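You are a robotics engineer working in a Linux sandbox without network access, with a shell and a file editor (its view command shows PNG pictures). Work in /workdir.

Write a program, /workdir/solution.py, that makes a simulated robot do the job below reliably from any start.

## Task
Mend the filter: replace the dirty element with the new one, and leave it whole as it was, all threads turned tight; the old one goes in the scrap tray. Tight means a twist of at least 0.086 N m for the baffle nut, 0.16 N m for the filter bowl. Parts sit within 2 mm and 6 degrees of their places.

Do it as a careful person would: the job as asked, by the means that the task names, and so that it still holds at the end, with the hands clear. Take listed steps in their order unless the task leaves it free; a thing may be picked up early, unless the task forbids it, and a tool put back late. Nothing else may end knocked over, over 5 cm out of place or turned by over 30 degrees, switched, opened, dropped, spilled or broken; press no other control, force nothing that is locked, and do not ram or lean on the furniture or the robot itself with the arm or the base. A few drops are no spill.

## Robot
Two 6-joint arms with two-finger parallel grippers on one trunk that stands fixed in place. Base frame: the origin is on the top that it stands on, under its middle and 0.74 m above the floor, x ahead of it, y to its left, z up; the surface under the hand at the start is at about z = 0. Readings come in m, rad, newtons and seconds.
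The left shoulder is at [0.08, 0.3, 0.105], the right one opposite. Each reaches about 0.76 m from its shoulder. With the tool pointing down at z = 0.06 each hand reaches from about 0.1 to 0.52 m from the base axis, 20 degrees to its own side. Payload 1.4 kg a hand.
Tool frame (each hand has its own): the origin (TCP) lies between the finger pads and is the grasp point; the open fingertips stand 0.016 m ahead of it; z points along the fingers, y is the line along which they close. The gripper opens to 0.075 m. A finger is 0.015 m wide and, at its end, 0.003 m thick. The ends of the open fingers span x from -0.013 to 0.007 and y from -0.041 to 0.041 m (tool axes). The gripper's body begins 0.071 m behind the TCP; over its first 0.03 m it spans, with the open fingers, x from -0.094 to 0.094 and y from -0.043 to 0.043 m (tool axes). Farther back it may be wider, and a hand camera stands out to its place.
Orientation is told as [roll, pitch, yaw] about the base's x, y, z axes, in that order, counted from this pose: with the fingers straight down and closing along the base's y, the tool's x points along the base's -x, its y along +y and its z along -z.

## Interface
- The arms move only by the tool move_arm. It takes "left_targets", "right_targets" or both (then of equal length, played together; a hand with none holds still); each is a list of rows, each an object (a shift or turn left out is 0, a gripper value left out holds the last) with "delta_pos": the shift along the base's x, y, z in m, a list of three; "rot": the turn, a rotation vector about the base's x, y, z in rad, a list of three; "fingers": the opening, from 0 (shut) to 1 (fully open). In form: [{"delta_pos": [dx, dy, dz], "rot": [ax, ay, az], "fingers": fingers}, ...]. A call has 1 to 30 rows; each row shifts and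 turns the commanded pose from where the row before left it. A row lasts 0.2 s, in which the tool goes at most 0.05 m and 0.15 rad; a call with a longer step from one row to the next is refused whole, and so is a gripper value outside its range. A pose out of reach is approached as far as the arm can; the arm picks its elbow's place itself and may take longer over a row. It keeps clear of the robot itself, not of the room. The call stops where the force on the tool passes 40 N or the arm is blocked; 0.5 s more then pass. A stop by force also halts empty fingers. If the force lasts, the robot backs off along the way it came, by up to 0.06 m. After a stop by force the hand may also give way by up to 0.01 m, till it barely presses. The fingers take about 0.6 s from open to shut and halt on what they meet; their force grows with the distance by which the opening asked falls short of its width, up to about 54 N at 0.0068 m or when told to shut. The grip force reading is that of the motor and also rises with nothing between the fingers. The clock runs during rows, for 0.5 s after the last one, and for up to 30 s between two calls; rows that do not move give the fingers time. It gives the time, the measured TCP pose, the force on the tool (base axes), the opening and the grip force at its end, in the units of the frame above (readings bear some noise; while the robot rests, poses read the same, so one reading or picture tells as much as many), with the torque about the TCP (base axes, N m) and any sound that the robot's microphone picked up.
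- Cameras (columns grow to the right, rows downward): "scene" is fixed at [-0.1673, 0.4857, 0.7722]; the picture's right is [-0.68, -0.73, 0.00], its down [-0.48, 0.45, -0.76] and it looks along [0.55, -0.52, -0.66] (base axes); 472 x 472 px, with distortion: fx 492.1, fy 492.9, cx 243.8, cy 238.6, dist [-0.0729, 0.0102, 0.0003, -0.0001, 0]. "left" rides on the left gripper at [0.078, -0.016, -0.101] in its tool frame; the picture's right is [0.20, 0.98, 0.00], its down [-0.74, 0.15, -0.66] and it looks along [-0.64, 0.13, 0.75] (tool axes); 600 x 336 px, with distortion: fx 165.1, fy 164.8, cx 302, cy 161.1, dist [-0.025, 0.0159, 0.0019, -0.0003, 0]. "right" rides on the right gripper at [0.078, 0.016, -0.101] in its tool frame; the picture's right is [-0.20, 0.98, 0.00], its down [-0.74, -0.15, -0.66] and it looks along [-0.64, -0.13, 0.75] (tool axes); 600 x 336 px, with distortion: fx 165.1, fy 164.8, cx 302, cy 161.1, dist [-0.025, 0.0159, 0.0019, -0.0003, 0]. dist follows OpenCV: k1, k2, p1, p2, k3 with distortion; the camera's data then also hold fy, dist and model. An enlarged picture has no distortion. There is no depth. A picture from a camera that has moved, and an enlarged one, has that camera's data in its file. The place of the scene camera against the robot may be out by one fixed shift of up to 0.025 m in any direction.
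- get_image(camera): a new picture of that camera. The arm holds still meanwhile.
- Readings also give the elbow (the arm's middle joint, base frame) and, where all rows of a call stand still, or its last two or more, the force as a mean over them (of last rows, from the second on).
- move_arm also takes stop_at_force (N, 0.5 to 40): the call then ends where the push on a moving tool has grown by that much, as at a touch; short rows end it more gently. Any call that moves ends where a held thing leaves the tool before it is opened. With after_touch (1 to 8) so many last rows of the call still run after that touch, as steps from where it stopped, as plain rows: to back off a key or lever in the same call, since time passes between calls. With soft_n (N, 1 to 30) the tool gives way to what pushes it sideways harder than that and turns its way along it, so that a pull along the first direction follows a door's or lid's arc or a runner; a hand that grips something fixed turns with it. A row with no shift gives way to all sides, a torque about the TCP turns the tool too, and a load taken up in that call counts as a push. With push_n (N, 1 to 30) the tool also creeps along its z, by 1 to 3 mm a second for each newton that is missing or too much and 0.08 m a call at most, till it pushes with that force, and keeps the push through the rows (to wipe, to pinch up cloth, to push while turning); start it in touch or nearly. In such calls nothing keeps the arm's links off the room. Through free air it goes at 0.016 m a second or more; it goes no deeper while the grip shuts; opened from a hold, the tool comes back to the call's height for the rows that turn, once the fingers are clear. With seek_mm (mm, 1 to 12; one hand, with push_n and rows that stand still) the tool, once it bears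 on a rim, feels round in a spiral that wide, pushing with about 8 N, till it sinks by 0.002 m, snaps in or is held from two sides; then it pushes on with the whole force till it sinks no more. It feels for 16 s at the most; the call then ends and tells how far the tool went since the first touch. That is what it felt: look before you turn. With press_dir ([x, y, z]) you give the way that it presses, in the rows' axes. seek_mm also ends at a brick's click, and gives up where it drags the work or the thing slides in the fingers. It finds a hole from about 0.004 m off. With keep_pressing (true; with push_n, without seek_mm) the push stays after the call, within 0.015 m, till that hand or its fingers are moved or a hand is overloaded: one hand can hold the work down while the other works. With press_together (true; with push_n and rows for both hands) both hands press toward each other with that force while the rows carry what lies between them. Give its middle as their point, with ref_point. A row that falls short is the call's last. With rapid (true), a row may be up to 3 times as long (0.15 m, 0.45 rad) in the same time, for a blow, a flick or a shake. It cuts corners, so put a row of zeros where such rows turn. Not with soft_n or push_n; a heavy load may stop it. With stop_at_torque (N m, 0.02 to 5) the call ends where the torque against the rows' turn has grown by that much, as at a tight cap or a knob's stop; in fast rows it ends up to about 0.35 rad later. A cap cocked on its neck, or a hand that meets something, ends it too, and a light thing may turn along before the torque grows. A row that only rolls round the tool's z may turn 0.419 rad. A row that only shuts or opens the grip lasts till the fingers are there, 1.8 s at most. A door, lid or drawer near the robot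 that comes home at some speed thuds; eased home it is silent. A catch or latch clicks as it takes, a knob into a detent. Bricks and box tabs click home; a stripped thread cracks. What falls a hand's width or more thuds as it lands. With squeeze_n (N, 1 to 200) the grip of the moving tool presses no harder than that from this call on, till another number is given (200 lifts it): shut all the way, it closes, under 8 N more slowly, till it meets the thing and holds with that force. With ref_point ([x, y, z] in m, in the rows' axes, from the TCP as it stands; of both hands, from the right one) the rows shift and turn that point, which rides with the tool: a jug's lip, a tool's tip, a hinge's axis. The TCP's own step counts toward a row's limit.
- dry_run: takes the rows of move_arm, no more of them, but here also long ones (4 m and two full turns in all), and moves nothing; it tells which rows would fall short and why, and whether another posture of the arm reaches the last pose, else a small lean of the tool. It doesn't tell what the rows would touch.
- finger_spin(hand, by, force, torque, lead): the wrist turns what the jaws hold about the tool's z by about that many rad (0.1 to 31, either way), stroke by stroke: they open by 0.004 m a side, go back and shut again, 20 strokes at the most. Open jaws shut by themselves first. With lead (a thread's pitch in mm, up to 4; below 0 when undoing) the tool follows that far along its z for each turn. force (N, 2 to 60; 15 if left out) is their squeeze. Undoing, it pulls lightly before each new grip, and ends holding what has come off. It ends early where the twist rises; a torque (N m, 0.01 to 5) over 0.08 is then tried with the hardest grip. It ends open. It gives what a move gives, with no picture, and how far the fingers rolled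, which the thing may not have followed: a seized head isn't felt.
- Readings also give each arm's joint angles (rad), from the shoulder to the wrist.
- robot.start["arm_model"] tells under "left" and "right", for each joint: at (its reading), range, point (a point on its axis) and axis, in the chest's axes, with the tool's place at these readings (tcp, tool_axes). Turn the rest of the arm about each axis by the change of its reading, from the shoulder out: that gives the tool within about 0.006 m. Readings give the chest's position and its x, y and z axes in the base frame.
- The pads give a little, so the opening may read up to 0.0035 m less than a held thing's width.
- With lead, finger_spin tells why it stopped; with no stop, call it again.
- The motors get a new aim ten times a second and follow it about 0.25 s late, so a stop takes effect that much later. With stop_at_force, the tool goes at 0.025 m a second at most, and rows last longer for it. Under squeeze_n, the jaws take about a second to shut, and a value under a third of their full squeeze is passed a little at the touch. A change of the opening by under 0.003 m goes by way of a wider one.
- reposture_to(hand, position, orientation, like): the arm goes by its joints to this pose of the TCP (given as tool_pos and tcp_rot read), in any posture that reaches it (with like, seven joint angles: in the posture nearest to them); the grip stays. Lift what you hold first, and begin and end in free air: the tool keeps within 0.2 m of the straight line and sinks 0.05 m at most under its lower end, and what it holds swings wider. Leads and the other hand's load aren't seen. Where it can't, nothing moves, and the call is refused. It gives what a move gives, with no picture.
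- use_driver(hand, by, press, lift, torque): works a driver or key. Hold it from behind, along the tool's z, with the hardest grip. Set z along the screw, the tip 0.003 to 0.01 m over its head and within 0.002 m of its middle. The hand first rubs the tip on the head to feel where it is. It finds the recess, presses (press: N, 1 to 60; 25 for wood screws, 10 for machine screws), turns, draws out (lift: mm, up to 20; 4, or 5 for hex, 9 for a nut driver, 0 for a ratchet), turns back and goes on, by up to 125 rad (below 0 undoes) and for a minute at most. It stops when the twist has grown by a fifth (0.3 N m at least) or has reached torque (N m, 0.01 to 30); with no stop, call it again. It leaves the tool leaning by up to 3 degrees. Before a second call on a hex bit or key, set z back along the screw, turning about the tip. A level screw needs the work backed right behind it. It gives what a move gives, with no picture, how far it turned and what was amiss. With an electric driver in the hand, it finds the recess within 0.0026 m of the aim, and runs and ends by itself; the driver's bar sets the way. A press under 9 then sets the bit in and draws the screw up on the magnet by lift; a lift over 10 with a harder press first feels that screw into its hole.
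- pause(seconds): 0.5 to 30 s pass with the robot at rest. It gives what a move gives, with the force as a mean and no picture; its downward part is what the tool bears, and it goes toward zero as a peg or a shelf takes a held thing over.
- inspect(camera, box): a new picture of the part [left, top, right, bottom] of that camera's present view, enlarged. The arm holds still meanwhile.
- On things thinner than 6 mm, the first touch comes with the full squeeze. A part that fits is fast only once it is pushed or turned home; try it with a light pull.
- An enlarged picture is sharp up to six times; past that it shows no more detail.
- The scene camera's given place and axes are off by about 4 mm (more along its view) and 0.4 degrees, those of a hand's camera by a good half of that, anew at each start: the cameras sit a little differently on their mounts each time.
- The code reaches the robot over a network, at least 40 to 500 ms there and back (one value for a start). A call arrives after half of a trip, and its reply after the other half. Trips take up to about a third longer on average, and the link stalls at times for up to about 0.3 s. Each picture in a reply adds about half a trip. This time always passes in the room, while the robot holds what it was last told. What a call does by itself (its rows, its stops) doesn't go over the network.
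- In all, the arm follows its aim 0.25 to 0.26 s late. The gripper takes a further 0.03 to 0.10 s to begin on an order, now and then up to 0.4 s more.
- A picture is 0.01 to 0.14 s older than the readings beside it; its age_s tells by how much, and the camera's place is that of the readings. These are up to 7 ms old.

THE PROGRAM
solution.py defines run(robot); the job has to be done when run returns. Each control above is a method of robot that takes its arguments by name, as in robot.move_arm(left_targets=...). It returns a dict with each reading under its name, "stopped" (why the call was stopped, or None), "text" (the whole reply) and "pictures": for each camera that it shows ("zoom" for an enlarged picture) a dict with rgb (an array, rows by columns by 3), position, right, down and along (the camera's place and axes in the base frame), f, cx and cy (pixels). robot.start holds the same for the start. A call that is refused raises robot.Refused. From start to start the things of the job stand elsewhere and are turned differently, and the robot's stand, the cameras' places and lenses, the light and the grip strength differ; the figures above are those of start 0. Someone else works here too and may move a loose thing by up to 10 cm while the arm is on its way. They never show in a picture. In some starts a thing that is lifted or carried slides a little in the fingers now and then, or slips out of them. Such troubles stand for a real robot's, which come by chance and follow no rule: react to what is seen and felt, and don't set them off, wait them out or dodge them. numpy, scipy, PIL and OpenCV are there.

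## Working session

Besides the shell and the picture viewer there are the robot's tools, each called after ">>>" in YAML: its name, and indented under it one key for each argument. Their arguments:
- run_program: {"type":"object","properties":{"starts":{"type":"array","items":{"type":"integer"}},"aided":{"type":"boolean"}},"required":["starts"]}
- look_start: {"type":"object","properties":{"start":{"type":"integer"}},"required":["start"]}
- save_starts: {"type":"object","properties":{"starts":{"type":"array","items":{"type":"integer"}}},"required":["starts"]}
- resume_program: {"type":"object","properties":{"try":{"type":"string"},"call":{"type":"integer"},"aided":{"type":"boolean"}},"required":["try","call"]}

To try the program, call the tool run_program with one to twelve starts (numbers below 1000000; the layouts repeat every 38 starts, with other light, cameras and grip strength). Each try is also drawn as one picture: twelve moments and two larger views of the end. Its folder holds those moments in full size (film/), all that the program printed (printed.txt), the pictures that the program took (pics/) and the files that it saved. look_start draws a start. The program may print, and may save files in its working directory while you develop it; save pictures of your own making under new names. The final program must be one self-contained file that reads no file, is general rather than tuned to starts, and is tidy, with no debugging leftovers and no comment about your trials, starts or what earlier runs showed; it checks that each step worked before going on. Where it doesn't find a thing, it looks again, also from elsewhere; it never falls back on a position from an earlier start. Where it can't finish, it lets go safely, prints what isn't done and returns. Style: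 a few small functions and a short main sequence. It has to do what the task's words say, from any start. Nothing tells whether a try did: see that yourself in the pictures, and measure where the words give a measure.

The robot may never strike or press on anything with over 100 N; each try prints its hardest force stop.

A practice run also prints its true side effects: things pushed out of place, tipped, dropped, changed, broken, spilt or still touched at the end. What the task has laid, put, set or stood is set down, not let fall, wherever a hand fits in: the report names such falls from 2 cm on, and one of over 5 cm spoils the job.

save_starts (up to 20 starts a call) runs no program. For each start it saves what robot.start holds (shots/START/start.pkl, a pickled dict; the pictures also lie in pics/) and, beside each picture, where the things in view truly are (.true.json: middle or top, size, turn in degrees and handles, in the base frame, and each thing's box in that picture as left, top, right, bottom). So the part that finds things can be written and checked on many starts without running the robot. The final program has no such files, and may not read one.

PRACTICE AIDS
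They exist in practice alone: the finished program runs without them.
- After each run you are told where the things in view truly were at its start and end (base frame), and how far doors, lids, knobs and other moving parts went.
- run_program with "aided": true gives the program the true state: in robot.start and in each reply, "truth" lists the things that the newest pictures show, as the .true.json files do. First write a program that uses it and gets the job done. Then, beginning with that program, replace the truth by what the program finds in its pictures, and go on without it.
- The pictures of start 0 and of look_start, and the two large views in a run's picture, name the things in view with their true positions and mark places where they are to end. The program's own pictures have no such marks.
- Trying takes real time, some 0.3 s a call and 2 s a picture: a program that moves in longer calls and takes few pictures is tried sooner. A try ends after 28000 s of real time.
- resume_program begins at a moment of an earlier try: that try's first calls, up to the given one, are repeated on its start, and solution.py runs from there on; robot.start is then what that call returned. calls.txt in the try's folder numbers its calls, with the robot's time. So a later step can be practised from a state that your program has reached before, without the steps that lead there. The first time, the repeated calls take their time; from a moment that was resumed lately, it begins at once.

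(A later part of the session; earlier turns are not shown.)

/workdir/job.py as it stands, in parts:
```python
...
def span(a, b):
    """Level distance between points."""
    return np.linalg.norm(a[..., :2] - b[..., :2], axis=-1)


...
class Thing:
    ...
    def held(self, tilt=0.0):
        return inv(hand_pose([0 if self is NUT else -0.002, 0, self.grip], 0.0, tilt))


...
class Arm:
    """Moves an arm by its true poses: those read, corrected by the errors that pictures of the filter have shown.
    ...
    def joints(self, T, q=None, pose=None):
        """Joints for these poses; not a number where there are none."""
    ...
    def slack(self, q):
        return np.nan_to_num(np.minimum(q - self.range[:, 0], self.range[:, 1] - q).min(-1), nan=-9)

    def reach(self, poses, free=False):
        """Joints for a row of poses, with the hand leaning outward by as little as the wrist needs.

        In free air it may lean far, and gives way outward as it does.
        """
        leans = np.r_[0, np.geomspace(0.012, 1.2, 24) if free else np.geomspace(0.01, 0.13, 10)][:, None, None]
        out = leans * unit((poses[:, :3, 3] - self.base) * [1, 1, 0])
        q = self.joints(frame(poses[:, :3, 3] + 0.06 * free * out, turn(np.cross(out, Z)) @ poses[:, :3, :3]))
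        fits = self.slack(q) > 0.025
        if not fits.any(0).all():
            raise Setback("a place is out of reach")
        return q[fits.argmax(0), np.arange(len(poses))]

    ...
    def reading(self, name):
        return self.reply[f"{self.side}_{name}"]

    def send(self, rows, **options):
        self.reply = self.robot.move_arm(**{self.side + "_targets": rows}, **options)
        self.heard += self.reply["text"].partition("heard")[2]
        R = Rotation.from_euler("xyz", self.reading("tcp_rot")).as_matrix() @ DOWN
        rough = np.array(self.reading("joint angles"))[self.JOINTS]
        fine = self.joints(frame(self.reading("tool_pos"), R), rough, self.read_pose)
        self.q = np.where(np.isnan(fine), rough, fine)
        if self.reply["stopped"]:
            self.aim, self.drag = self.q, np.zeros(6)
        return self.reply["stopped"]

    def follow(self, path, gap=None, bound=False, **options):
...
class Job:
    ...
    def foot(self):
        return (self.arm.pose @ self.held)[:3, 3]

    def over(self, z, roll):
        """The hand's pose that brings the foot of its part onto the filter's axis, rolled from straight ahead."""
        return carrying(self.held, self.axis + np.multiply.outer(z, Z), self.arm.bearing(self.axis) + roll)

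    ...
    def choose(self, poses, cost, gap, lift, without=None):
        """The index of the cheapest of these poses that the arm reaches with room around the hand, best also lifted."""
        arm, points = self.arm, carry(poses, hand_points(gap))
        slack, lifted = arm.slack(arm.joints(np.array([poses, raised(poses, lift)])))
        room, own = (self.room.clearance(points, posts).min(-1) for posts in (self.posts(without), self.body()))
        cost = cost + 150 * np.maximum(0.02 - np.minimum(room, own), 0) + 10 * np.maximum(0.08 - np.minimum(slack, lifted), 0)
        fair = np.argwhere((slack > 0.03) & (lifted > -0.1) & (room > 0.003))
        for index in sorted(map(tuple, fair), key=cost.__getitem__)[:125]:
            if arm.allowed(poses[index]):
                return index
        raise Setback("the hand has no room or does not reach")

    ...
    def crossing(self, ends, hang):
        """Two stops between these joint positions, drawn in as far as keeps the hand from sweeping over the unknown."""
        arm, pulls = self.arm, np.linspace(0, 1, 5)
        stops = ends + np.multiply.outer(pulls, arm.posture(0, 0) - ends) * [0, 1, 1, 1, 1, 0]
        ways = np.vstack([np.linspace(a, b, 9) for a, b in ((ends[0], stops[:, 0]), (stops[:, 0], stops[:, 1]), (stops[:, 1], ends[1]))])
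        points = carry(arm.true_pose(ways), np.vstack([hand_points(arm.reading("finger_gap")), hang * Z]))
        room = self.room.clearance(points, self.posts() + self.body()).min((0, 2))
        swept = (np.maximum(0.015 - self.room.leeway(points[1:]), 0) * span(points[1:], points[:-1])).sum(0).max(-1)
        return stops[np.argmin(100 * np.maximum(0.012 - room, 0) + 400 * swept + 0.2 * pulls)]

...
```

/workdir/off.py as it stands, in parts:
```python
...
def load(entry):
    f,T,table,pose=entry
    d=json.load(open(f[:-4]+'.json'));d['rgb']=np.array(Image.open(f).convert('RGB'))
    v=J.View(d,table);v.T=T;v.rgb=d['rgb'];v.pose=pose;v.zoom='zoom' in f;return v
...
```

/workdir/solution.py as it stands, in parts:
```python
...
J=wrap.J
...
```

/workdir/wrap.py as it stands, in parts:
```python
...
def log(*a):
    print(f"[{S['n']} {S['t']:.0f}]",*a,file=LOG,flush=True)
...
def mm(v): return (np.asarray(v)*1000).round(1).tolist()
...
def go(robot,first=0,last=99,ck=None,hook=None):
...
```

```bash
cd /workdir && cat > slk.py <<'E'
import glob,pickle,numpy as np,sys,os
os.chdir('/tmp');sys.path.insert(0,'/workdir')
import wrap,job as J
for f in sorted(glob.glob('/workdir/runs/03[234]_start*/ck_3.pkl')):
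    j,_,_=pickle.load(open(f,'rb'));a=j.arm
    out=[]
    for part in (J.NUT,J.BOWL):
        j.held=part.held()
        q=a.joints(j.over(part.seat+0.008,np.linspace(-1.9,1.9,9)))
        out.append((a.range[3,1]-q[:,3]).round(2))
    print(f.split('/')[-2],a.side,round(float(J.span(j.axis,a.base)),3),out[0],out[1].min(),a.slack(q).min().round(2))
print(a.range)
E
python3 slk.py
```

```text
032_start41 right 0.309 [0.24 0.23 0.21 0.2  0.19 0.2  0.21 0.23 0.25] 0.3 0.22
032_start43 right 0.308 [0.3  0.28 0.26 0.25 0.24 0.24 0.25 0.27 0.29] 0.35 0.29
032_start49 right 0.201 [0.29 0.31 0.33 0.33 0.33 0.33 0.33 0.31 0.29] 0.4 0.36
032_start51 left 0.379 [0.17 0.13 0.09 0.05 0.04 0.05 0.08 0.13 0.16] 0.16 0.16
032_start52 left 0.307 [0.27 0.26 0.24 0.23 0.22 0.23 0.24 0.25 0.26] 0.33 0.24
032_start55 left 0.315 [0.2  0.19 0.17 0.16 0.15 0.15 0.17 0.19 0.2 ] 0.26 0.24
032_start56 left 0.311 [0.23 0.22 0.2  0.19 0.18 0.18 0.2  0.21 0.22] 0.29 0.29
032_start57 left 0.38 [0.2  0.16 0.12 0.08 0.07 0.08 0.12 0.17 0.21] 0.19 0.19
032_start59 right 0.215 [0.22 0.23 0.24 0.24 0.24 0.24 0.24 0.23 0.22] 0.33 0.33
032_start61 right 0.211 [0.23 0.24 0.25 0.26 0.25 0.25 0.25 0.24 0.22] 0.33 0.33
033_start49 right 0.2 [0.28 0.31 0.32 0.33 0.33 0.33 0.32 0.31 0.29] 0.4 0.36
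033_start54 right 0.253 [0.27 0.28 0.28 0.27 0.27 0.27 0.28 0.28 0.27] 0.38 0.28
033_start60 left 0.387 [0.16 0.11 0.07 0.02 0.01 0.03 0.07 0.13 0.17] 0.14 0.14
033_start62 left 0.304 [0.26 0.25 0.24 0.23 0.22 0.23 0.24 0.25 0.26] 0.33 0.29
033_start64 right 0.342 [0.24 0.22 0.19 0.17 0.16 0.17 0.19 0.21 0.23] 0.28 0.28
033_start65 left 0.376 [0.17 0.13 0.09 0.07 0.06 0.08 0.12 0.17 0.2 ] 0.18 0.18
033_start66 left 0.372 [0.22 0.18 0.14 0.1  0.1  0.11 0.15 0.2  0.23] 0.22 0.22
033_start67 right 0.15 [0.16 0.2  0.23 0.24 0.25 0.25 0.23 0.2  0.16] 0.27 0.27
033_start68 right 0.346 [0.21 0.19 0.16 0.13 0.12 0.13 0.15 0.18 0.2 ] 0.24 0.24
033_start69 right 0.26 [0.26 0.26 0.26 0.25 0.25 0.25 0.25 0.26 0.25] 0.36 0.29
033_start70 right 0.313 [0.23 0.22 0.2  0.19 0.18 0.19 0.21 0.22 0.24] 0.3 0.29
033_start71 right 0.252 [0.31 0.32 0.32 0.31 0.31 0.31 0.31 0.31 0.31] 0.42 0.3
034_start108 right 0.312 [0.24 0.23 0.21 0.2  0.19 0.19 0.21 0.22 0.23] 0.3 0.29
034_start49 right 0.2 [0.29 0.31 0.32 0.33 0.33 0.33 0.33 0.31 0.29] 0.4 0.35
034_start56 left 0.311 [0.23 0.22 0.2  0.19 0.18 0.18 0.2  0.21 0.22] 0.29 0.28
034_start72 right 0.227 [0.21 0.22 0.23 0.23 0.23 0.23 0.23 0.22 0.21] 0.32 0.3
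034_start73 left 0.385 [ 0.13  0.08  0.03 -0.01 -0.02  0.01  0.05  0.1   0.15] 0.11 0.11
034_start74 right 0.212 [0.23 0.24 0.25 0.25 0.25 0.25 0.24 0.23 0.22] 0.33 0.33
034_start75 left 0.372 [0.25 0.22 0.18 0.14 0.13 0.14 0.17 0.21 0.25] 0.25 0.25
034_start76 left 0.376 [0.22 0.18 0.14 0.1  0.09 0.11 0.15 0.19 0.23] 0.22 0.22
034_start77 left 0.377 [0.22 0.19 0.15 0.11 0.1  0.11 0.15 0.18 0.22] 0.22 0.22
034_start83 left 0.376 [0.23 0.19 0.15 0.12 0.1  0.12 0.16 0.2  0.24] 0.23 0.23
034_start95 left 0.383 [0.2  0.16 0.12 0.08 0.06 0.07 0.11 0.16 0.2 ] 0.19 0.19
034_start99 right 0.211 [0.22 0.24 0.25 0.25 0.25 0.25 0.25 0.24 0.22] 0.33 0.32
[[-2.583  3.019]
 [-1.536  2.059]
 [ 0.035  3.054]
 [-1.536  1.536]
 [ 0.035  3.107]
 [-2.059  2.059]]
```

```bash
cd /workdir && cp job.py job_v4.py && grep -n "SHORT" runs/034_start95/log.txt | cut -c1-600 && python3 - <<'E'
s=open('job.py').read()
s=s.replace('''        if self.reply["stopped"]:
            self.aim, self.drag = self.q, np.zeros(6)
        return self.reply["stopped"]
''','''        stopped = self.reply["stopped"] or "out of reach" in self.reply["text"] and "the arm falls short"
        if stopped:
            self.aim, self.drag = self.q, np.zeros(6)
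        return stopped
''')
s=s.replace("fits = self.slack(q) > 0.025","fits = self.slack(q) > 0.045")
s=s.replace("(slack > 0.03) &","(slack > 0.05) &")
s=s.replace('''        ways = np.vstack([np.linspace(a, b, 9) for a, b in ((ends[0], stops[:, 0]), (stops[:, 0], stops[:, 1]), (stops[:, 1], ends[1]))])
''','''        corners = [ends[0], stops[:, 0], stops[:, 1], ends[1]]
        ways = np.vstack([np.linspace(a, b, 9) for a, b in zip(corners, corners[1:])])
''')
open('job.py','w').write(s)
E
cat > solution.py <<'E'
import sys; sys.path.insert(0,'/workdir'); import wrap
def run(robot): wrap.go(robot)
E
grep -h "SHORT" runs/03[0-9]_start*/log.txt | cut -c1-260 | head -20; awk 'length>125' job.py | wc -l; awk 'length>130' job.py
```

```text
167:[257 365]   SHORT move_arm s end (1 is at the shoulder); short by 0.004 m and 0.332 rad) right_tool_pos: [0.2559, -0.2995, 0.1921] right_tcp_rot: [-0.002, -0.198, 0.0] right_wri
171:[259 370]   SHORT move_arm s end (1 is at the shoulder); short by 0.004 m and 0.087 rad) right_tool_pos: [0.2559, -0.2994, 0.1921] right_tcp_rot: [-0.002, -0.198, 0.0] right_wri
[257 365]   SHORT move_arm s end (1 is at the shoulder); short by 0.004 m and 0.332 rad) right_tool_pos: [0.2559, -0.2995, 0.1921] right_tcp_rot: [-0.002, -0.198, 0.0] right_wri
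[259 370]   SHORT move_arm s end (1 is at the shoulder); short by 0.004 m and 0.087 rad) right_tool_pos: [0.2559, -0.2994, 0.1921] right_tcp_rot: [-0.002, -0.198, 0.0] right_wri
[251 358]   SHORT move_arm .531, 1.599, 1.744] left_elbow: [0.1769, 0.2909, 0.35] left hand out of reach, approached as far as the arm can: row 1 (row 1: joint 4 at its end (1 is at the shoulder); short by 0.011 m and 0.017 rad) right_tool_pos: [0.256, -0.2994
[252 358]   SHORT move_arm .529, 1.599, 1.674] left_elbow: [0.1769, 0.2909, 0.35] left hand out of reach, approached as far as the arm can: row 1 (row 1: joint 4 at its end (1 is at the shoulder); short by 0.012 m and 0.209 rad) right_tool_pos: [0.256, -0.2994
7
```

>>> run_program:
  starts: [114,115,116,117,118,119,120,121,122,111,133,98]
  aided: true

```text
start 114: the program ran to its end; ended at 670 s after 385 calls; force stops 0; side effects: none; picture: runs/037_start114/film.png
truly, at the start (base frame, m): new element middle [0.228, 0.089, 0.014], turned 23.0 degrees; baffle nut middle [0.368, 0.075, 0.091], turned -90.0 degrees; filter bowl middle [0.368, 0.075, 0.086], turned -90.0 degrees; bowl guard middle [0.368, 0.075, 0.074], turned -90.0 degrees; dirty element middle [0.368, 0.075, 0.068], turned -90.0 degrees; scrap tray top [0.338, -0.125, 0.004], turned 97.0 degrees; green lens middle [0.328, 0.445, 0.029], turned 90.0 degrees; air filter leaflet middle [0.555, 0.179, 0.133], turned -83.0 degrees; scrap tray middle [0.338, -0.125, 0.015], turned -83.0 degrees; buzzer middle [0.418, 0.51, 0.014], turned 90.0 degrees; red lens middle [0.298, 0.53, 0.029], turned 90.0 degrees; signal tower leaflet middle [0.637, 0.635, 0.133], turned -90.0 degrees
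truly, at the end (base frame, m): new element middle [0.368, 0.075, 0.068], turned 40.0 degrees; baffle nut middle [0.368, 0.075, 0.091], turned -64.0 degrees; filter bowl middle [0.368, 0.075, 0.086], turned -12.0 degrees; bowl guard middle [0.368, 0.075, 0.074], turned -90.0 degrees; dirty element middle [0.337, -0.124, 0.018], turned -51.0 degrees; scrap tray top [0.339, -0.125, 0.004], turned 97.0 degrees; green lens middle [0.328, 0.445, 0.029], turned 90.0 degrees; scrap tray middle [0.339, -0.125, 0.015], turned -83.0 degrees; red lens middle [0.298, 0.53, 0.029], turned 90.0 degrees; buzzer middle [0.418, 0.51, 0.014], turned 90.0 degrees; air filter leaflet middle [0.555, 0.179, 0.133], turned -83.0 degrees
DONE t 670 calls 385

start 115: the program ran to its end; ended at 593 s after 374 calls; force stops 0; side effects: none; picture: runs/037_start115/film.png
truly, at the start (base frame, m): new element middle [0.33, 0.156, 0.014], turned -176.0 degrees; baffle nut middle [0.368, 0.075, 0.091], turned -90.0 degrees; filter bowl middle [0.368, 0.075, 0.086], turned -90.0 degrees; bowl guard middle [0.368, 0.075, 0.074], turned -90.0 degrees; dirty element middle [0.368, 0.075, 0.068], turned -90.0 degrees; scrap tray top [0.245, -0.067, 0.004], turned 93.0 degrees; green lens middle [0.328, 0.445, 0.029], turned 90.0 degrees; buzzer middle [0.418, 0.51, 0.014], turned 90.0 degrees; red lens middle [0.298, 0.53, 0.029], turned 90.0 degrees; air filter leaflet middle [0.574, 0.07, 0.133], turned -82.0 degrees; scrap tray middle [0.245, -0.067, 0.015], turned -87.0 degrees; signal tower leaflet middle [0.637, 0.635, 0.133], turned -90.0 degrees
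truly, at the end (base frame, m): new element middle [0.368, 0.075, 0.068], turned 72.0 degrees; baffle nut middle [0.368, 0.075, 0.091], turned -136.0 degrees; filter bowl middle [0.368, 0.075, 0.086], turned 54.0 degrees; bowl guard middle [0.368, 0.075, 0.074], turned -89.0 degrees; dirty element middle [0.245, -0.067, 0.018], turned -57.0 degrees; scrap tray top [0.245, -0.067, 0.004], turned 93.0 degrees; green lens middle [0.328, 0.445, 0.029], turned 90.0 degrees; red lens middle [0.298, 0.53, 0.029], turned 90.0 degrees; scrap tray middle [0.245, -0.067, 0.015], turned -87.0 degrees; buzzer middle [0.418, 0.51, 0.014], turned 90.0 degrees; air filter leaflet middle [0.574, 0.07, 0.133], turned -82.0 degrees
DONE t 593 calls 374

start 116: the program ran to its end; ended at 565 s after 390 calls; force stops 0; side effects: none; picture: runs/037_start116/film.png
truly, at the start (base frame, m): new element middle [0.346, 0.052, 0.014], turned 159.0 degrees; baffle nut middle [0.318, -0.075, 0.091], turned -90.0 degrees; filter bowl middle [0.318, -0.075, 0.086], turned -90.0 degrees; bowl guard middle [0.318, -0.075, 0.074], turned -90.0 degrees; scrap tray top [0.17, -0.024, 0.004], turned 38.0 degrees; buzzer middle [0.368, 0.36, 0.014], turned 90.0 degrees; green lens middle [0.278, 0.295, 0.029], turned 90.0 degrees; red lens middle [0.248, 0.38, 0.029], turned 90.0 degrees; signal tower leaflet middle [0.587, 0.485, 0.133], turned -90.0 degrees; air filter leaflet middle [0.548, -0.043, 0.133], turned -83.0 degrees; scrap tray middle [0.17, -0.024, 0.015], turned -142.0 degrees
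truly, at the end (base frame, m): new element middle [0.319, -0.075, 0.068], turned 151.0 degrees; baffle nut middle [0.318, -0.075, 0.091], turned -61.0 degrees; filter bowl middle [0.318, -0.075, 0.086], turned 56.0 degrees; bowl guard middle [0.318, -0.075, 0.074], turned -90.0 degrees; dirty element middle [0.167, -0.023, 0.018], turned -13.0 degrees; scrap tray top [0.17, -0.024, 0.004], turned 38.0 degrees; green lens middle [0.278, 0.295, 0.029], turned 90.0 degrees; red lens middle [0.248, 0.38, 0.029], turned 90.0 degrees; buzzer middle [0.368, 0.36, 0.014], turned 90.0 degrees; scrap tray middle [0.17, -0.024, 0.015], turned -142.0 degrees; signal tower leaflet middle [0.587, 0.485, 0.133], turned -90.0 degrees; air filter leaflet middle [0.548, -0.043, 0.133], turned -83.0 degrees
DONE t 565 calls 390

start 117: the program ran to its end; ended at 661 s after 350 calls; force stops 0; side effects: none; picture: runs/037_start117/film.png
truly, at the start (base frame, m): new element middle [0.253, -0.21, 0.014], turned 12.0 degrees; baffle nut middle [0.368, -0.325, 0.091], turned -90.0 degrees; filter bowl middle [0.368, -0.325, 0.086], turned -90.0 degrees; bowl guard middle [0.368, -0.325, 0.074], turned -90.0 degrees; dirty element middle [0.368, -0.325, 0.068], turned -90.0 degrees; scrap tray top [0.293, -0.433, 0.004], turned 117.0 degrees; air filter leaflet middle [0.571, -0.319, 0.133], turned -108.0 degrees; scrap tray middle [0.293, -0.433, 0.015], turned -63.0 degrees; red lens middle [0.298, 0.13, 0.029], turned 90.0 degrees; buzzer middle [0.418, 0.11, 0.014], turned 90.0 degrees; signal tower leaflet middle [0.637, 0.235, 0.133], turned -90.0 degrees; green lens middle [0.328, 0.045, 0.029], turned 90.0 degrees
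truly, at the end (base frame, m): new element middle [0.368, -0.325, 0.068], turned -18.0 degrees; baffle nut middle [0.368, -0.325, 0.091], turned -62.0 degrees; filter bowl middle [0.368, -0.325, 0.086], turned 55.0 degrees; bowl guard middle [0.368, -0.325, 0.074], turned -91.0 degrees; dirty element middle [0.292, -0.433, 0.018], turned -63.0 degrees; scrap tray top [0.293, -0.433, 0.004], turned 117.0 degrees; scrap tray middle [0.293, -0.433, 0.015], turned -63.0 degrees; red lens middle [0.298, 0.13, 0.029], turned 90.0 degrees; buzzer middle [0.418, 0.11, 0.014], turned 90.0 degrees; green lens middle [0.328, 0.045, 0.029], turned 90.0 degrees; air filter leaflet middle [0.571, -0.319, 0.133], turned -108.0 degrees; signal tower leaflet middle [0.637, 0.235, 0.133], turned -90.0 degrees
DONE t 661 calls 350

start 118: the program ran to its end; ended at 577 s after 367 calls; force stops 0; side effects: none; picture: runs/037_start118/film.png
truly, at the start (base frame, m): new element middle [0.308, 0.078, 0.014], turned -46.0 degrees; baffle nut middle [0.368, -0.125, 0.091], turned -90.0 degrees; filter bowl middle [0.368, -0.125, 0.086], turned -90.0 degrees; bowl guard middle [0.368, -0.125, 0.074], turned -90.0 degrees; dirty element middle [0.368, -0.125, 0.068], turned -90.0 degrees; scrap tray top [0.24, -0.116, 0.004], turned -154.0 degrees; buzzer middle [0.418, 0.31, 0.014], turned 90.0 degrees; green lens middle [0.328, 0.245, 0.029], turned 90.0 degrees; red lens middle [0.298, 0.33, 0.029], turned 90.0 degrees; air filter leaflet middle [0.601, -0.178, 0.133], turned -97.0 degrees; scrap tray middle [0.24, -0.116, 0.015], turned 26.0 degrees; signal tower leaflet middle [0.637, 0.435, 0.133], turned -90.0 degrees
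truly, at the end (base frame, m): new element middle [0.367, -0.125, 0.068], turned -73.0 degrees; baffle nut middle [0.368, -0.125, 0.091], turned -62.0 degrees; filter bowl middle [0.368, -0.125, 0.086], turned 54.0 degrees; bowl guard middle [0.368, -0.125, 0.074], turned -89.0 degrees; dirty element middle [0.24, -0.122, 0.018], turned -176.0 degrees; scrap tray top [0.24, -0.116, 0.004], turned -154.0 degrees; red lens middle [0.298, 0.33, 0.029], turned 90.0 degrees; green lens middle [0.328, 0.245, 0.029], turned 90.0 degrees; buzzer middle [0.418, 0.31, 0.014], turned 90.0 degrees; scrap tray middle [0.24, -0.116, 0.015], turned 26.0 degrees; air filter leaflet middle [0.601, -0.178, 0.133], turned -97.0 degrees; signal tower leaflet middle [0.637, 0.435, 0.133], turned -90.0 degrees
DONE t 576 calls 367

start 119: the program ran to its end; ended at 671 s after 368 calls; force stops 0; side effects: none; picture: runs/037_start119/film.png
truly, at the start (base frame, m): new element middle [0.279, -0.135, 0.014], turned 27.0 degrees; baffle nut middle [0.368, -0.225, 0.091], turned -90.0 degrees; filter bowl middle [0.368, -0.225, 0.086], turned -90.0 degrees; bowl guard middle [0.368, -0.225, 0.074], turned -90.0 degrees; buzzer middle [0.418, 0.21, 0.014], turned 90.0 degrees; red lens middle [0.298, 0.23, 0.029], turned 90.0 degrees; air filter leaflet middle [0.567, -0.323, 0.133], turned -72.0 degrees; green lens middle [0.328, 0.145, 0.029], turned 90.0 degrees; scrap tray middle [0.215, -0.22, 0.015], turned 87.0 degrees; signal tower leaflet middle [0.637, 0.335, 0.133], turned -90.0 degrees
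truly, at the end (base frame, m): new element middle [0.368, -0.225, 0.068], turned 4.0 degrees; baffle nut middle [0.368, -0.225, 0.091], turned -70.0 degrees; filter bowl middle [0.368, -0.225, 0.086], turned 54.0 degrees; bowl guard middle [0.368, -0.225, 0.074], turned -90.0 degrees; dirty element middle [0.215, -0.218, 0.018], turned -117.0 degrees; scrap tray top [0.215, -0.22, 0.004], turned -93.0 degrees; red lens middle [0.298, 0.23, 0.029], turned 90.0 degrees; scrap tray middle [0.215, -0.22, 0.015], turned 87.0 degrees; green lens middle [0.328, 0.145, 0.029], turned 90.0 degrees; buzzer middle [0.418, 0.21, 0.014], turned 90.0 degrees; air filter leaflet middle [0.567, -0.323, 0.133], turned -72.0 degrees; signal tower leaflet middle [0.637, 0.335, 0.133], turned -90.0 degrees
DONE t 670 calls 368

start 120: the program ran to its end; ended at 640 s after 382 calls; force stops 0; side effects: none; picture: runs/037_start120/film.png
truly, at the start (base frame, m): new element middle [0.099, 0.078, 0.014], turned -36.0 degrees; baffle nut middle [0.368, 0.075, 0.091], turned -90.0 degrees; filter bowl middle [0.368, 0.075, 0.086], turned -90.0 degrees; bowl guard middle [0.368, 0.075, 0.074], turned -90.0 degrees; dirty element middle [0.368, 0.075, 0.068], turned -90.0 degrees; scrap tray top [0.381, -0.04, 0.004], turned 68.0 degrees; green lens middle [0.328, 0.445, 0.029], turned 90.0 degrees; buzzer middle [0.418, 0.51, 0.014], turned 90.0 degrees; air filter leaflet middle [0.596, 0.124, 0.133], turned -95.0 degrees; red lens middle [0.298, 0.53, 0.029], turned 90.0 degrees; scrap tray middle [0.381, -0.04, 0.015], turned -112.0 degrees; signal tower leaflet middle [0.637, 0.635, 0.133], turned -90.0 degrees
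truly, at the end (base frame, m): new element middle [0.368, 0.074, 0.068], turned -10.0 degrees; baffle nut middle [0.368, 0.075, 0.091], turned 150.0 degrees; filter bowl middle [0.368, 0.075, 0.086], turned 57.0 degrees; bowl guard middle [0.368, 0.075, 0.074], turned -89.0 degrees; dirty element middle [0.38, -0.039, 0.018], turned -83.0 degrees; scrap tray top [0.381, -0.04, 0.004], turned 68.0 degrees; green lens middle [0.328, 0.445, 0.029], turned 90.0 degrees; red lens middle [0.298, 0.53, 0.029], turned 90.0 degrees; buzzer middle [0.418, 0.51, 0.014], turned 90.0 degrees; scrap tray middle [0.381, -0.04, 0.015], turned -112.0 degrees; air filter leaflet middle [0.596, 0.124, 0.133], turned -95.0 degrees
DONE t 640 calls 382

start 121: the program ran to its end; ended at 659 s after 421 calls; force stops 0; side effects: none; picture: runs/037_start121/film.png
truly, at the start (base frame, m): new element middle [0.226, 0.036, 0.014], turned 44.0 degrees; baffle nut middle [0.368, 0.075, 0.091], turned -90.0 degrees; filter bowl middle [0.368, 0.075, 0.086], turned -90.0 degrees; bowl guard middle [0.368, 0.075, 0.074], turned -90.0 degrees; dirty element middle [0.368, 0.075, 0.068], turned -90.0 degrees; scrap tray top [0.315, -0.114, 0.004], turned 90.0 degrees; green lens middle [0.328, 0.445, 0.029], turned 90.0 degrees; scrap tray middle [0.315, -0.114, 0.015], turned -90.0 degrees; buzzer middle [0.418, 0.51, 0.014], turned 90.0 degrees; air filter leaflet middle [0.532, 0.081, 0.133], turned -93.0 degrees; red lens middle [0.298, 0.53, 0.029], turned 90.0 degrees; signal tower leaflet middle [0.637, 0.635, 0.133], turned -90.0 degrees
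truly, at the end (base frame, m): new element middle [0.368, 0.075, 0.068], turned 66.0 degrees; baffle nut middle [0.368, 0.075, 0.091], turned -61.0 degrees; filter bowl middle [0.368, 0.075, 0.086], turned 58.0 degrees; bowl guard middle [0.368, 0.075, 0.074], turned -90.0 degrees; dirty element middle [0.314, -0.114, 0.018], turned -34.0 degrees; scrap tray top [0.315, -0.114, 0.004], turned 90.0 degrees; green lens middle [0.328, 0.445, 0.029], turned 90.0 degrees; scrap tray middle [0.315, -0.114, 0.015], turned -90.0 degrees; red lens middle [0.298, 0.53, 0.029], turned 90.0 degrees; air filter leaflet middle [0.532, 0.081, 0.133], turned -93.0 degrees
Setback with the dirty element: the dirty element touches down too early
DONE t 659 calls 421

start 122: the program ran to its end; ended at 726 s after 402 calls; force stops 0; side effects: none; picture: runs/037_start122/film.png
truly, at the start (base frame, m): new element middle [0.205, 0.013, 0.014], turned -111.0 degrees; baffle nut middle [0.368, 0.075, 0.091], turned -90.0 degrees; filter bowl middle [0.368, 0.075, 0.086], turned -90.0 degrees; bowl guard middle [0.368, 0.075, 0.074], turned -90.0 degrees; dirty element middle [0.368, 0.075, 0.068], turned -90.0 degrees; scrap tray top [0.306, -0.118, 0.004], turned 94.0 degrees; green lens middle [0.328, 0.445, 0.029], turned 90.0 degrees; scrap tray middle [0.306, -0.118, 0.015], turned -86.0 degrees; buzzer middle [0.418, 0.51, 0.014], turned 90.0 degrees; red lens middle [0.298, 0.53, 0.029], turned 90.0 degrees; air filter leaflet middle [0.583, 0.081, 0.133], turned -94.0 degrees; signal tower leaflet middle [0.637, 0.635, 0.133], turned -90.0 degrees
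truly, at the end (base frame, m): new element middle [0.368, 0.075, 0.068], turned -83.0 degrees; baffle nut middle [0.368, 0.075, 0.091], turned -66.0 degrees; filter bowl middle [0.368, 0.075, 0.086], turned 57.0 degrees; bowl guard middle [0.368, 0.075, 0.074], turned -88.0 degrees; dirty element middle [0.302, -0.115, 0.018], turned -53.0 degrees; scrap tray top [0.306, -0.118, 0.004], turned 94.0 degrees; scrap tray middle [0.306, -0.118, 0.015], turned -86.0 degrees; air filter leaflet middle [0.583, 0.081, 0.133], turned -94.0 degrees
DONE t 726 calls 402

start 111: the program ran to its end; ended at 735 s after 382 calls; force stops 0; side effects: none; picture: runs/037_start111/film.png
truly, at the start (base frame, m): baffle nut middle [0.318, 0.025, 0.091], turned -90.0 degrees; filter bowl middle [0.318, 0.025, 0.086], turned -90.0 degrees; bowl guard middle [0.318, 0.025, 0.074], turned -90.0 degrees; dirty element middle [0.318, 0.025, 0.068], turned -90.0 degrees; scrap tray top [0.229, -0.078, 0.004], turned 69.0 degrees; green lens middle [0.278, 0.395, 0.029], turned 90.0 degrees; buzzer middle [0.368, 0.46, 0.014], turned 90.0 degrees; red lens middle [0.248, 0.48, 0.029], turned 90.0 degrees; scrap tray middle [0.229, -0.078, 0.015], turned -111.0 degrees; air filter leaflet middle [0.524, -0.015, 0.133], turned -89.0 degrees; signal tower leaflet middle [0.587, 0.585, 0.133], turned -90.0 degrees
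truly, at the end (base frame, m): new element middle [0.318, 0.025, 0.068], turned -55.0 degrees; baffle nut middle [0.318, 0.025, 0.091], turned -56.0 degrees; filter bowl middle [0.318, 0.025, 0.086], turned 56.0 degrees; bowl guard middle [0.318, 0.025, 0.074], turned -94.0 degrees; dirty element middle [0.23, -0.08, 0.018], turned -74.0 degrees; scrap tray top [0.229, -0.078, 0.004], turned 69.0 degrees; green lens middle [0.278, 0.395, 0.029], turned 90.0 degrees; red lens middle [0.248, 0.48, 0.029], turned 90.0 degrees; buzzer middle [0.368, 0.46, 0.014], turned 90.0 degrees; scrap tray middle [0.229, -0.078, 0.015], turned -111.0 degrees; air filter leaflet middle [0.524, -0.015, 0.133], turned -89.0 degrees; signal tower leaflet middle [0.587, 0.585, 0.133], turned -90.0 degrees
DONE t 735 calls 382

start 133: the program ran to its end; ended at 628 s after 380 calls; force stops 0; side effects: none; picture: runs/037_start133/film.png
truly, at the start (base frame, m): new element middle [0.367, 0.162, 0.014], turned 31.0 degrees; baffle nut middle [0.368, 0.075, 0.091], turned -90.0 degrees; filter bowl middle [0.368, 0.075, 0.086], turned -90.0 degrees; bowl guard middle [0.368, 0.075, 0.074], turned -90.0 degrees; dirty element middle [0.368, 0.075, 0.068], turned -90.0 degrees; scrap tray top [0.25, -0.09, 0.004], turned 118.0 degrees; green lens middle [0.328, 0.445, 0.029], turned 90.0 degrees; air filter leaflet middle [0.525, 0.129, 0.133], turned -94.0 degrees; buzzer middle [0.418, 0.51, 0.014], turned 90.0 degrees; red lens middle [0.298, 0.53, 0.029], turned 90.0 degrees; scrap tray middle [0.25, -0.09, 0.015], turned -62.0 degrees; signal tower leaflet middle [0.637, 0.635, 0.133], turned -90.0 degrees
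truly, at the end (base frame, m): new element middle [0.368, 0.075, 0.068], turned 70.0 degrees; baffle nut middle [0.368, 0.075, 0.091], turned -66.0 degrees; filter bowl middle [0.368, 0.075, 0.086], turned 53.0 degrees; bowl guard middle [0.368, 0.075, 0.074], turned -90.0 degrees; dirty element middle [0.245, -0.089, 0.018], turned 155.0 degrees; scrap tray top [0.25, -0.09, 0.004], turned 118.0 degrees; green lens middle [0.328, 0.445, 0.029], turned 90.0 degrees; scrap tray middle [0.25, -0.09, 0.015], turned -62.0 degrees; red lens middle [0.298, 0.53, 0.029], turned 90.0 degrees; air filter leaflet middle [0.525, 0.129, 0.133], turned -94.0 degrees
DONE t 628 calls 380

start 98: the program ran to its end; ended at 555 s after 375 calls; force stops 0; side effects: none; picture: runs/037_start98/film.png
truly, at the start (base frame, m): new element middle [0.149, 0.055, 0.014], turned 67.0 degrees; baffle nut middle [0.368, 0.075, 0.091], turned -90.0 degrees; filter bowl middle [0.368, 0.075, 0.086], turned -90.0 degrees; bowl guard middle [0.368, 0.075, 0.074], turned -90.0 degrees; dirty element middle [0.368, 0.075, 0.068], turned -90.0 degrees; scrap tray top [0.301, -0.101, 0.004], turned 61.0 degrees; green lens middle [0.328, 0.445, 0.029], turned 90.0 degrees; buzzer middle [0.418, 0.51, 0.014], turned 90.0 degrees; scrap tray middle [0.301, -0.101, 0.015], turned -119.0 degrees; red lens middle [0.298, 0.53, 0.029], turned 90.0 degrees; air filter leaflet middle [0.56, 0.029, 0.133], turned -106.0 degrees; signal tower leaflet middle [0.637, 0.635, 0.133], turned -90.0 degrees
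truly, at the end (base frame, m): new element middle [0.368, 0.075, 0.068], turned 100.0 degrees; baffle nut middle [0.368, 0.075, 0.091], turned -60.0 degrees; filter bowl middle [0.368, 0.075, 0.086], turned -22.0 degrees; bowl guard middle [0.368, 0.075, 0.074], turned -90.0 degrees; dirty element middle [0.305, -0.101, 0.018], turned -78.0 degrees; scrap tray top [0.302, -0.101, 0.004], turned 61.0 degrees; green lens middle [0.328, 0.445, 0.029], turned 90.0 degrees; scrap tray middle [0.302, -0.101, 0.015], turned -119.0 degrees; red lens middle [0.298, 0.53, 0.029], turned 90.0 degrees; buzzer middle [0.418, 0.51, 0.014], turned 90.0 degrees; air filter leaflet middle [0.56, 0.029, 0.133], turned -106.0 degrees
DONE t 555 calls 375
```

```bash
cd /workdir && python3 ev.py 037 2>&1 | cut -c1-220 | head -80; grep -n "SETBACK" -B8 -A25 runs/037_start121/log.txt | cut -c1-260
```

```text
start98 DONE t 555 calls 375 sv 56 tw [0.31, 0.65] [0.42, 0.49, 0.63] (99,) | s5@233 slid 5 | s5@238 NOENTER | s5@240 slid 5
start111 DONE t 735 calls 382 sv 55 tw [0.26, 0.65] [0.35, 0.55, 0.62] (99,) | s2@82 cal 0.35 [0, -2, -1] | s5@246 NOENTER
start114 DONE t 670 calls 385 sv 58 tw [0.27, 0.64] [0.44, 0.59, 0.68] (99,) | 
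start115 DONE t 593 calls 374 sv 47 tw [0.25, 0.56] [0.44, 0.51, 0.57] (99,) | s6@244 moved baffle nut 52 | s6@246 moved baffle nut 15 | s7@323 slid -4
start116 DONE t 565 calls 390 sv 66 tw [0.33, 0.68] [0.42, 0.56, 0.64] (99,) | 
start117 DONE t 661 calls 350 sv 39 tw [0.3, 0.67] [0.59, 0.59, 0.63] (99,) | 
start118 DONE t 576 calls 367 sv 48 tw [0.29, 0.5] [0.51, 0.63, 0.66] (99,) | 
start119 DONE t 670 calls 368 sv 49 tw [0.28, 0.77] [0.58, 0.62, 0.6] (99,) | s5@235 slid 5
start120 DONE t 640 calls 382 sv 58 tw [0.3, 0.54] [0.53, 0.52, 0.62] (99,) | s7@331 slid -4
start121 DONE t 659 calls 421 sv 60 tw [0.31, 0.71] [0.41, 0.15, 0.56] (99,) | s4@222 SB set_down the dirty element touches down too early 
start122 DONE t 726 calls 402 sv 67 tw [0.29, 0.5] [0.52, 0.53, 0.7] (99,) | 
start133 DONE t 628 calls 380 sv 49 tw [0.3, 0.58] [0.43, 0.61, 0.68] (10.6, 'g', 's7@343') | 
146-[212 319] travel  tcp [356.9, 72.8, 115.4] roll -0.00 lean 17 gap 0.049 F [-6.8, 3.7, -2.7] Mz 0.04 
147-[213 319]   fit calibrate 0.73 d [-0.2, 0.5, -2.0] [0.2, 0.2, 0.0]
148-[215 324] grip dirty element  tcp [354.0, 70.2, 75.0] roll 0.00 lean 17 gap 0.0238 F [-1.0, 0.3, 0.2] Mz -0.03 foot-axis [-0.0, 0.0, 54.0] 
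149-[216 326] take_off dirty element  tcp [354.2, 69.4, 113.3] roll 0.00 lean 16 gap 0.0238 F [0.8, 1.2, -2.5] Mz -0.02 foot-axis [0.1, -0.6, 92.2] 
150-[217 326]   pull 0.25
151-[218 329] travel  tcp [298.6, -123.4, 63.3] roll 0.21 lean 17 gap 0.0238 F [5.9, -10.1, 1.4] Mz 0.01 foot-axis [-55.6, -192.8, 42.3] 
152-[219 329]   fit measure 0.79 d [-1.6, -0.3, 5.1] [0.5, 0.2, 0.0]
153-[219 329] measure scrap tray True  est [301.6, -121.5, 19.0] lean 0.0 true ([0.315, -0.114, 0.015], -90.0, 0, 219)
154:[222 332] SETBACK in set_down the dirty element touches down too early tcp [298.9, -122.7, 59.9] roll 0.21 lean 18 gap 0.0238 F [0.9, -4.4, 2.3] Mz 0.0 foot-axis [-55.0, -192.6, 16.0]
155-[225 333]   pull 0.5
156-[226 339] travel  tcp [318.0, 319.2, 94.0] roll 0.73 lean 18 gap 0.0238 F [-2.6, 0.7, 0.3] Mz -0.04 foot-axis [-36.7, 251.1, 50.1] 
157-[240 352]   touch dirty element -8.0 Fz 7.6
158-[243 355] let_go  tcp [323.4, 320.4, 57.5] roll 0.73 lean 17 gap 0.0497 F [0.5, -0.8, -2.6] Mz 0.07 
159-[244 355]   fit measure 0.76 d [1.0, -0.9, 6.8] [0.2, -0.3, 0.0]
160-[244 355] measure dirty element True  est [323.0, 320.2, 12.8] lean 0.0 true ([0.335, 0.325, 0.014], -47.0, 0, 244)
161-[244 355] set_down  tcp [323.4, 320.4, 57.5] roll 0.73 lean 17 gap 0.0497 F [0.5, -0.8, -2.6] Mz 0.07 
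162-[244 355] free_hand  tcp [323.4, 320.4, 57.5] roll 0.73 lean 17 gap 0.0497 F [0.5, -0.8, -2.6] Mz 0.07 
163-[244 355]   pull 0.5
164-[245 359] travel  tcp [355.5, 68.9, 170.7] roll 0.00 lean 18 gap 0.0497 F [-5.8, 5.2, -4.8] Mz -0.04 
165-[246 359]   fit calibrate 0.75 d [-0.1, -2.1, -0.1] [0.1, 0.4, -0.1]
166-[247 359]   fit height_on_filter 0.15 d [-0.2, 0.3, -3.1] [0.0, 0.0, 0.0]
167-[247 359] height_on_filter dirty element   est None lean 0.0 true ([0.335, 0.325, 0.014], -47.0, 0, 247) z None
168-[248 359]   pull 0.25
169-[249 365] travel  tcp [284.2, 267.8, 197.0] roll 2.17 lean 8 gap 0.0497 F [1.5, -1.3, 1.2] Mz -0.05 
170-[251 365]   fit measure 0.97 d [-0.8, -0.1, -2.4] [0.5, -0.0, 0.0]
171-[251 365]   fit measure 0.37 d [-1.6, -3.4, -0.2] [-0.0, 0.0, 4.4]
172-[251 365] measure dirty element True  est [323.0, 322.4, 11.6] lean 0.0 true ([0.335, 0.325, 0.014], -47.0, 0, 251)
173-[251 365] search   
174-[253 370] travel  tcp [323.2, 324.0, 61.5] roll 0.45 lean 17 gap 0.0497 F [0.6, -0.4, 2.4] Mz 0.08 
175-[254 370]   fit measure 0.79 d [-0.3, -1.8, 1.3] [0.1, -0.2, 0.0]
176-[254 370] measure dirty element True  est [322.8, 320.6, 12.8] lean 0.0 true ([0.335, 0.325, 0.014], -47.0, 0, 254)
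177-[257 375] grip dirty element  tcp [320.0, 321.4, 21.9] roll 0.45 lean 17 gap 0.023 F [-0.7, 0.4, 2.2] Mz 0.01 foot-axis [-34.8, 250.7, -1.1] 
178-[257 375] pick_up dirty element  tcp [320.0, 321.4, 21.9] roll 0.45 lean 17 gap 0.023 F [-0.7, 0.4, 2.2] Mz 0.01 foot-axis [-34.8, 250.7, -1.1] 
179-[258 375]   pull 0.5
```

```bash
cd /workdir && sed -n 216,226p runs/037_start121/calls.txt | cut -c1-300; grep -h "touch" runs/037_start*/log.txt | grep -v SETB | awk '{print $(NF-3),$(NF-2),$NF}' | sort | awk '{a[$1]=a[$1]" "$2"/"$3} END{for(k in a)print k,a[k]}'; ls runs/037_start121
```

```text
216 325.6 s move_arm
217 325.9 s dry_run
218 329.3 s move_arm
219 329.5 s inspect
220 330.6 s move_arm
221 331.6 s move_arm
222 332.5 s move_arm
223 333.3 s move_arm
224 333.5 s get_image
225 333.9 s dry_run
226 339.3 s move_arm
guard  -0.0/9.1 -0.3/8.0 -0.7/8.3 -0.8/8.1 -0.9/5.5 -1.4/6.5 -1.6/6.9 -1.6/7.4 -2.3/6.2 0.1/10.0 0.2/8.2 41.3/4.6 43.1/3.9 43.1/4.9 43.2/3.2 43.2/3.9 43.5/0.4 43.5/8.3 43.7/2.9 44.0/3.5 44.0/5.2 44.4/6.9 49.7/8.7 6.3/9.1
nut  -0.2/9.7 -0.4/9.9 -0.5/8.3 -0.6/10.4 -1.4/10.4 -2.1/8.7 0.0/8.4 0.1/7.7 0.9/6.4 0.9/7.4 2.0/7.5 2.9/6.4 81.1/0.3 81.1/2.5 81.5/0.3 81.6/-0.5 81.6/0.5 81.9/3.0 82.0/0.6 82.0/3.8 82.2/1.8 82.3/2.6 82.7/2.4 83.1/3.6
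element  -8.0/7.6 4.2/8.2 4.4/7.3 4.4/8.3 4.5/8.5 4.6/9.4 4.7/6.7 5.4/4.4 5.4/7.3 5.5/6.7 5.8/7.1 52.8/3.6 52.9/5.7 53.1/7.8 53.3/1.5 53.3/5.3 53.6/2.7 53.6/4.9 53.8/0.5 53.8/6.6 54.4/4.1 54.6/1.8 55.4/1.3 6.6/5.6 6.7/6.3
bowl  0.6/6.8 0.8/6.6 1.0/7.1 1.2/7.8 1.3/7.7 1.6/6.9 2.0/6.5 2.0/6.6 2.3/6.7 2.7/8.8 3.5/10.3 4.8/8.5 43.5/0.8 43.6/-0.3 43.6/0.0 43.6/0.5 43.7/0.8 43.8/0.0 44.1/0.9 44.1/0.9 44.2/-0.4 44.2/-0.8 44.2/0.2 44.3/0.2
calls.txt
ck_0.pkl
ck_1.pkl
ck_2.pkl
ck_3.pkl
ck_4.pkl
ck_5.pkl
ck_6.pkl
ck_7.pkl
ck_8.pkl
ck_end.pkl
film
film.png
log.txt
map.png
ov
pics
printed.txt
solution.py
views.pkl
```

```bash
cd /workdir && diff <(sed -n '/def set_down/,/def park/p' job_v3.py) <(sed -n '/def set_down/,/def park/p' job.py); cat >> wrap.py <<'E'


_SW=J.Arm.swing
def swing_logged(self,stops,**k):
    r=_SW(self,stops,**k);f=sys._getframe(1)
    if f.f_code.co_name=='set_down':
        L=f.f_locals;j=L['self']
        log('  down',j.load.name.split()[-1],mm(L.get('z',0.035)),mm(j.foot[2]-L['foot'][2]),self.reading('wrist_force')[2],round(float(J.span(j.foot,self.base)),2))
    return r
J.Arm.swing=swing_logged
E
cat > solution.py <<'E'
import sys; sys.path.insert(0,'/workdir'); import wrap
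def run(robot): wrap.go(robot,last=5)
E
```

```text
2c2,5
<         """Lower the part step by step until the hand lags behind, and let go."""
---
>         """Lower the part step by step until the hand lags behind and pushes, and let go.
> 
>         An early touch is put down to the part having slid in the fingers, but it takes a second try to be sure.
>         """
4,7c7,12
<         arm.swing(arm.column(carrying(self.held, foot, yaw), [0.032, 0.022]))
<         for z in np.arange(0.016, -0.03, -0.004):
<             arm.straight(carrying(self.held, foot + z * Z, yaw), pace=0.005, bound=True)
<             if self.foot[2] > foot[2] + z + 0.005:
---
>         arm.swing(arm.column(carrying(self.held, foot, yaw), [0.035]))
>         free = arm.reading("wrist_force")[2]
>         for z in np.r_[0.029, 0.022, np.arange(0.016, -0.07, -0.004)]:
>             arm.swing(arm.column(carrying(self.held, foot, yaw), [z]), bound=True)
>             early, push = self.foot[2] - foot[2], arm.reading("wrist_force")[2] - free
>             if (early - z) / 0.012 + push / 8 > 1:
9c14,15
<         if self.foot[2] > foot[2] + 0.027:
---
>         self.held = inv(arm.pose) @ raised(arm.pose @ self.held, np.clip(early, -0.008, 0.008) - early)
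>         if early > 0.018:
11c17
<             raise Setback(f"something lies under the {part.name}")
---
>             raise Setback(f"the {part.name} touches down too early")
```

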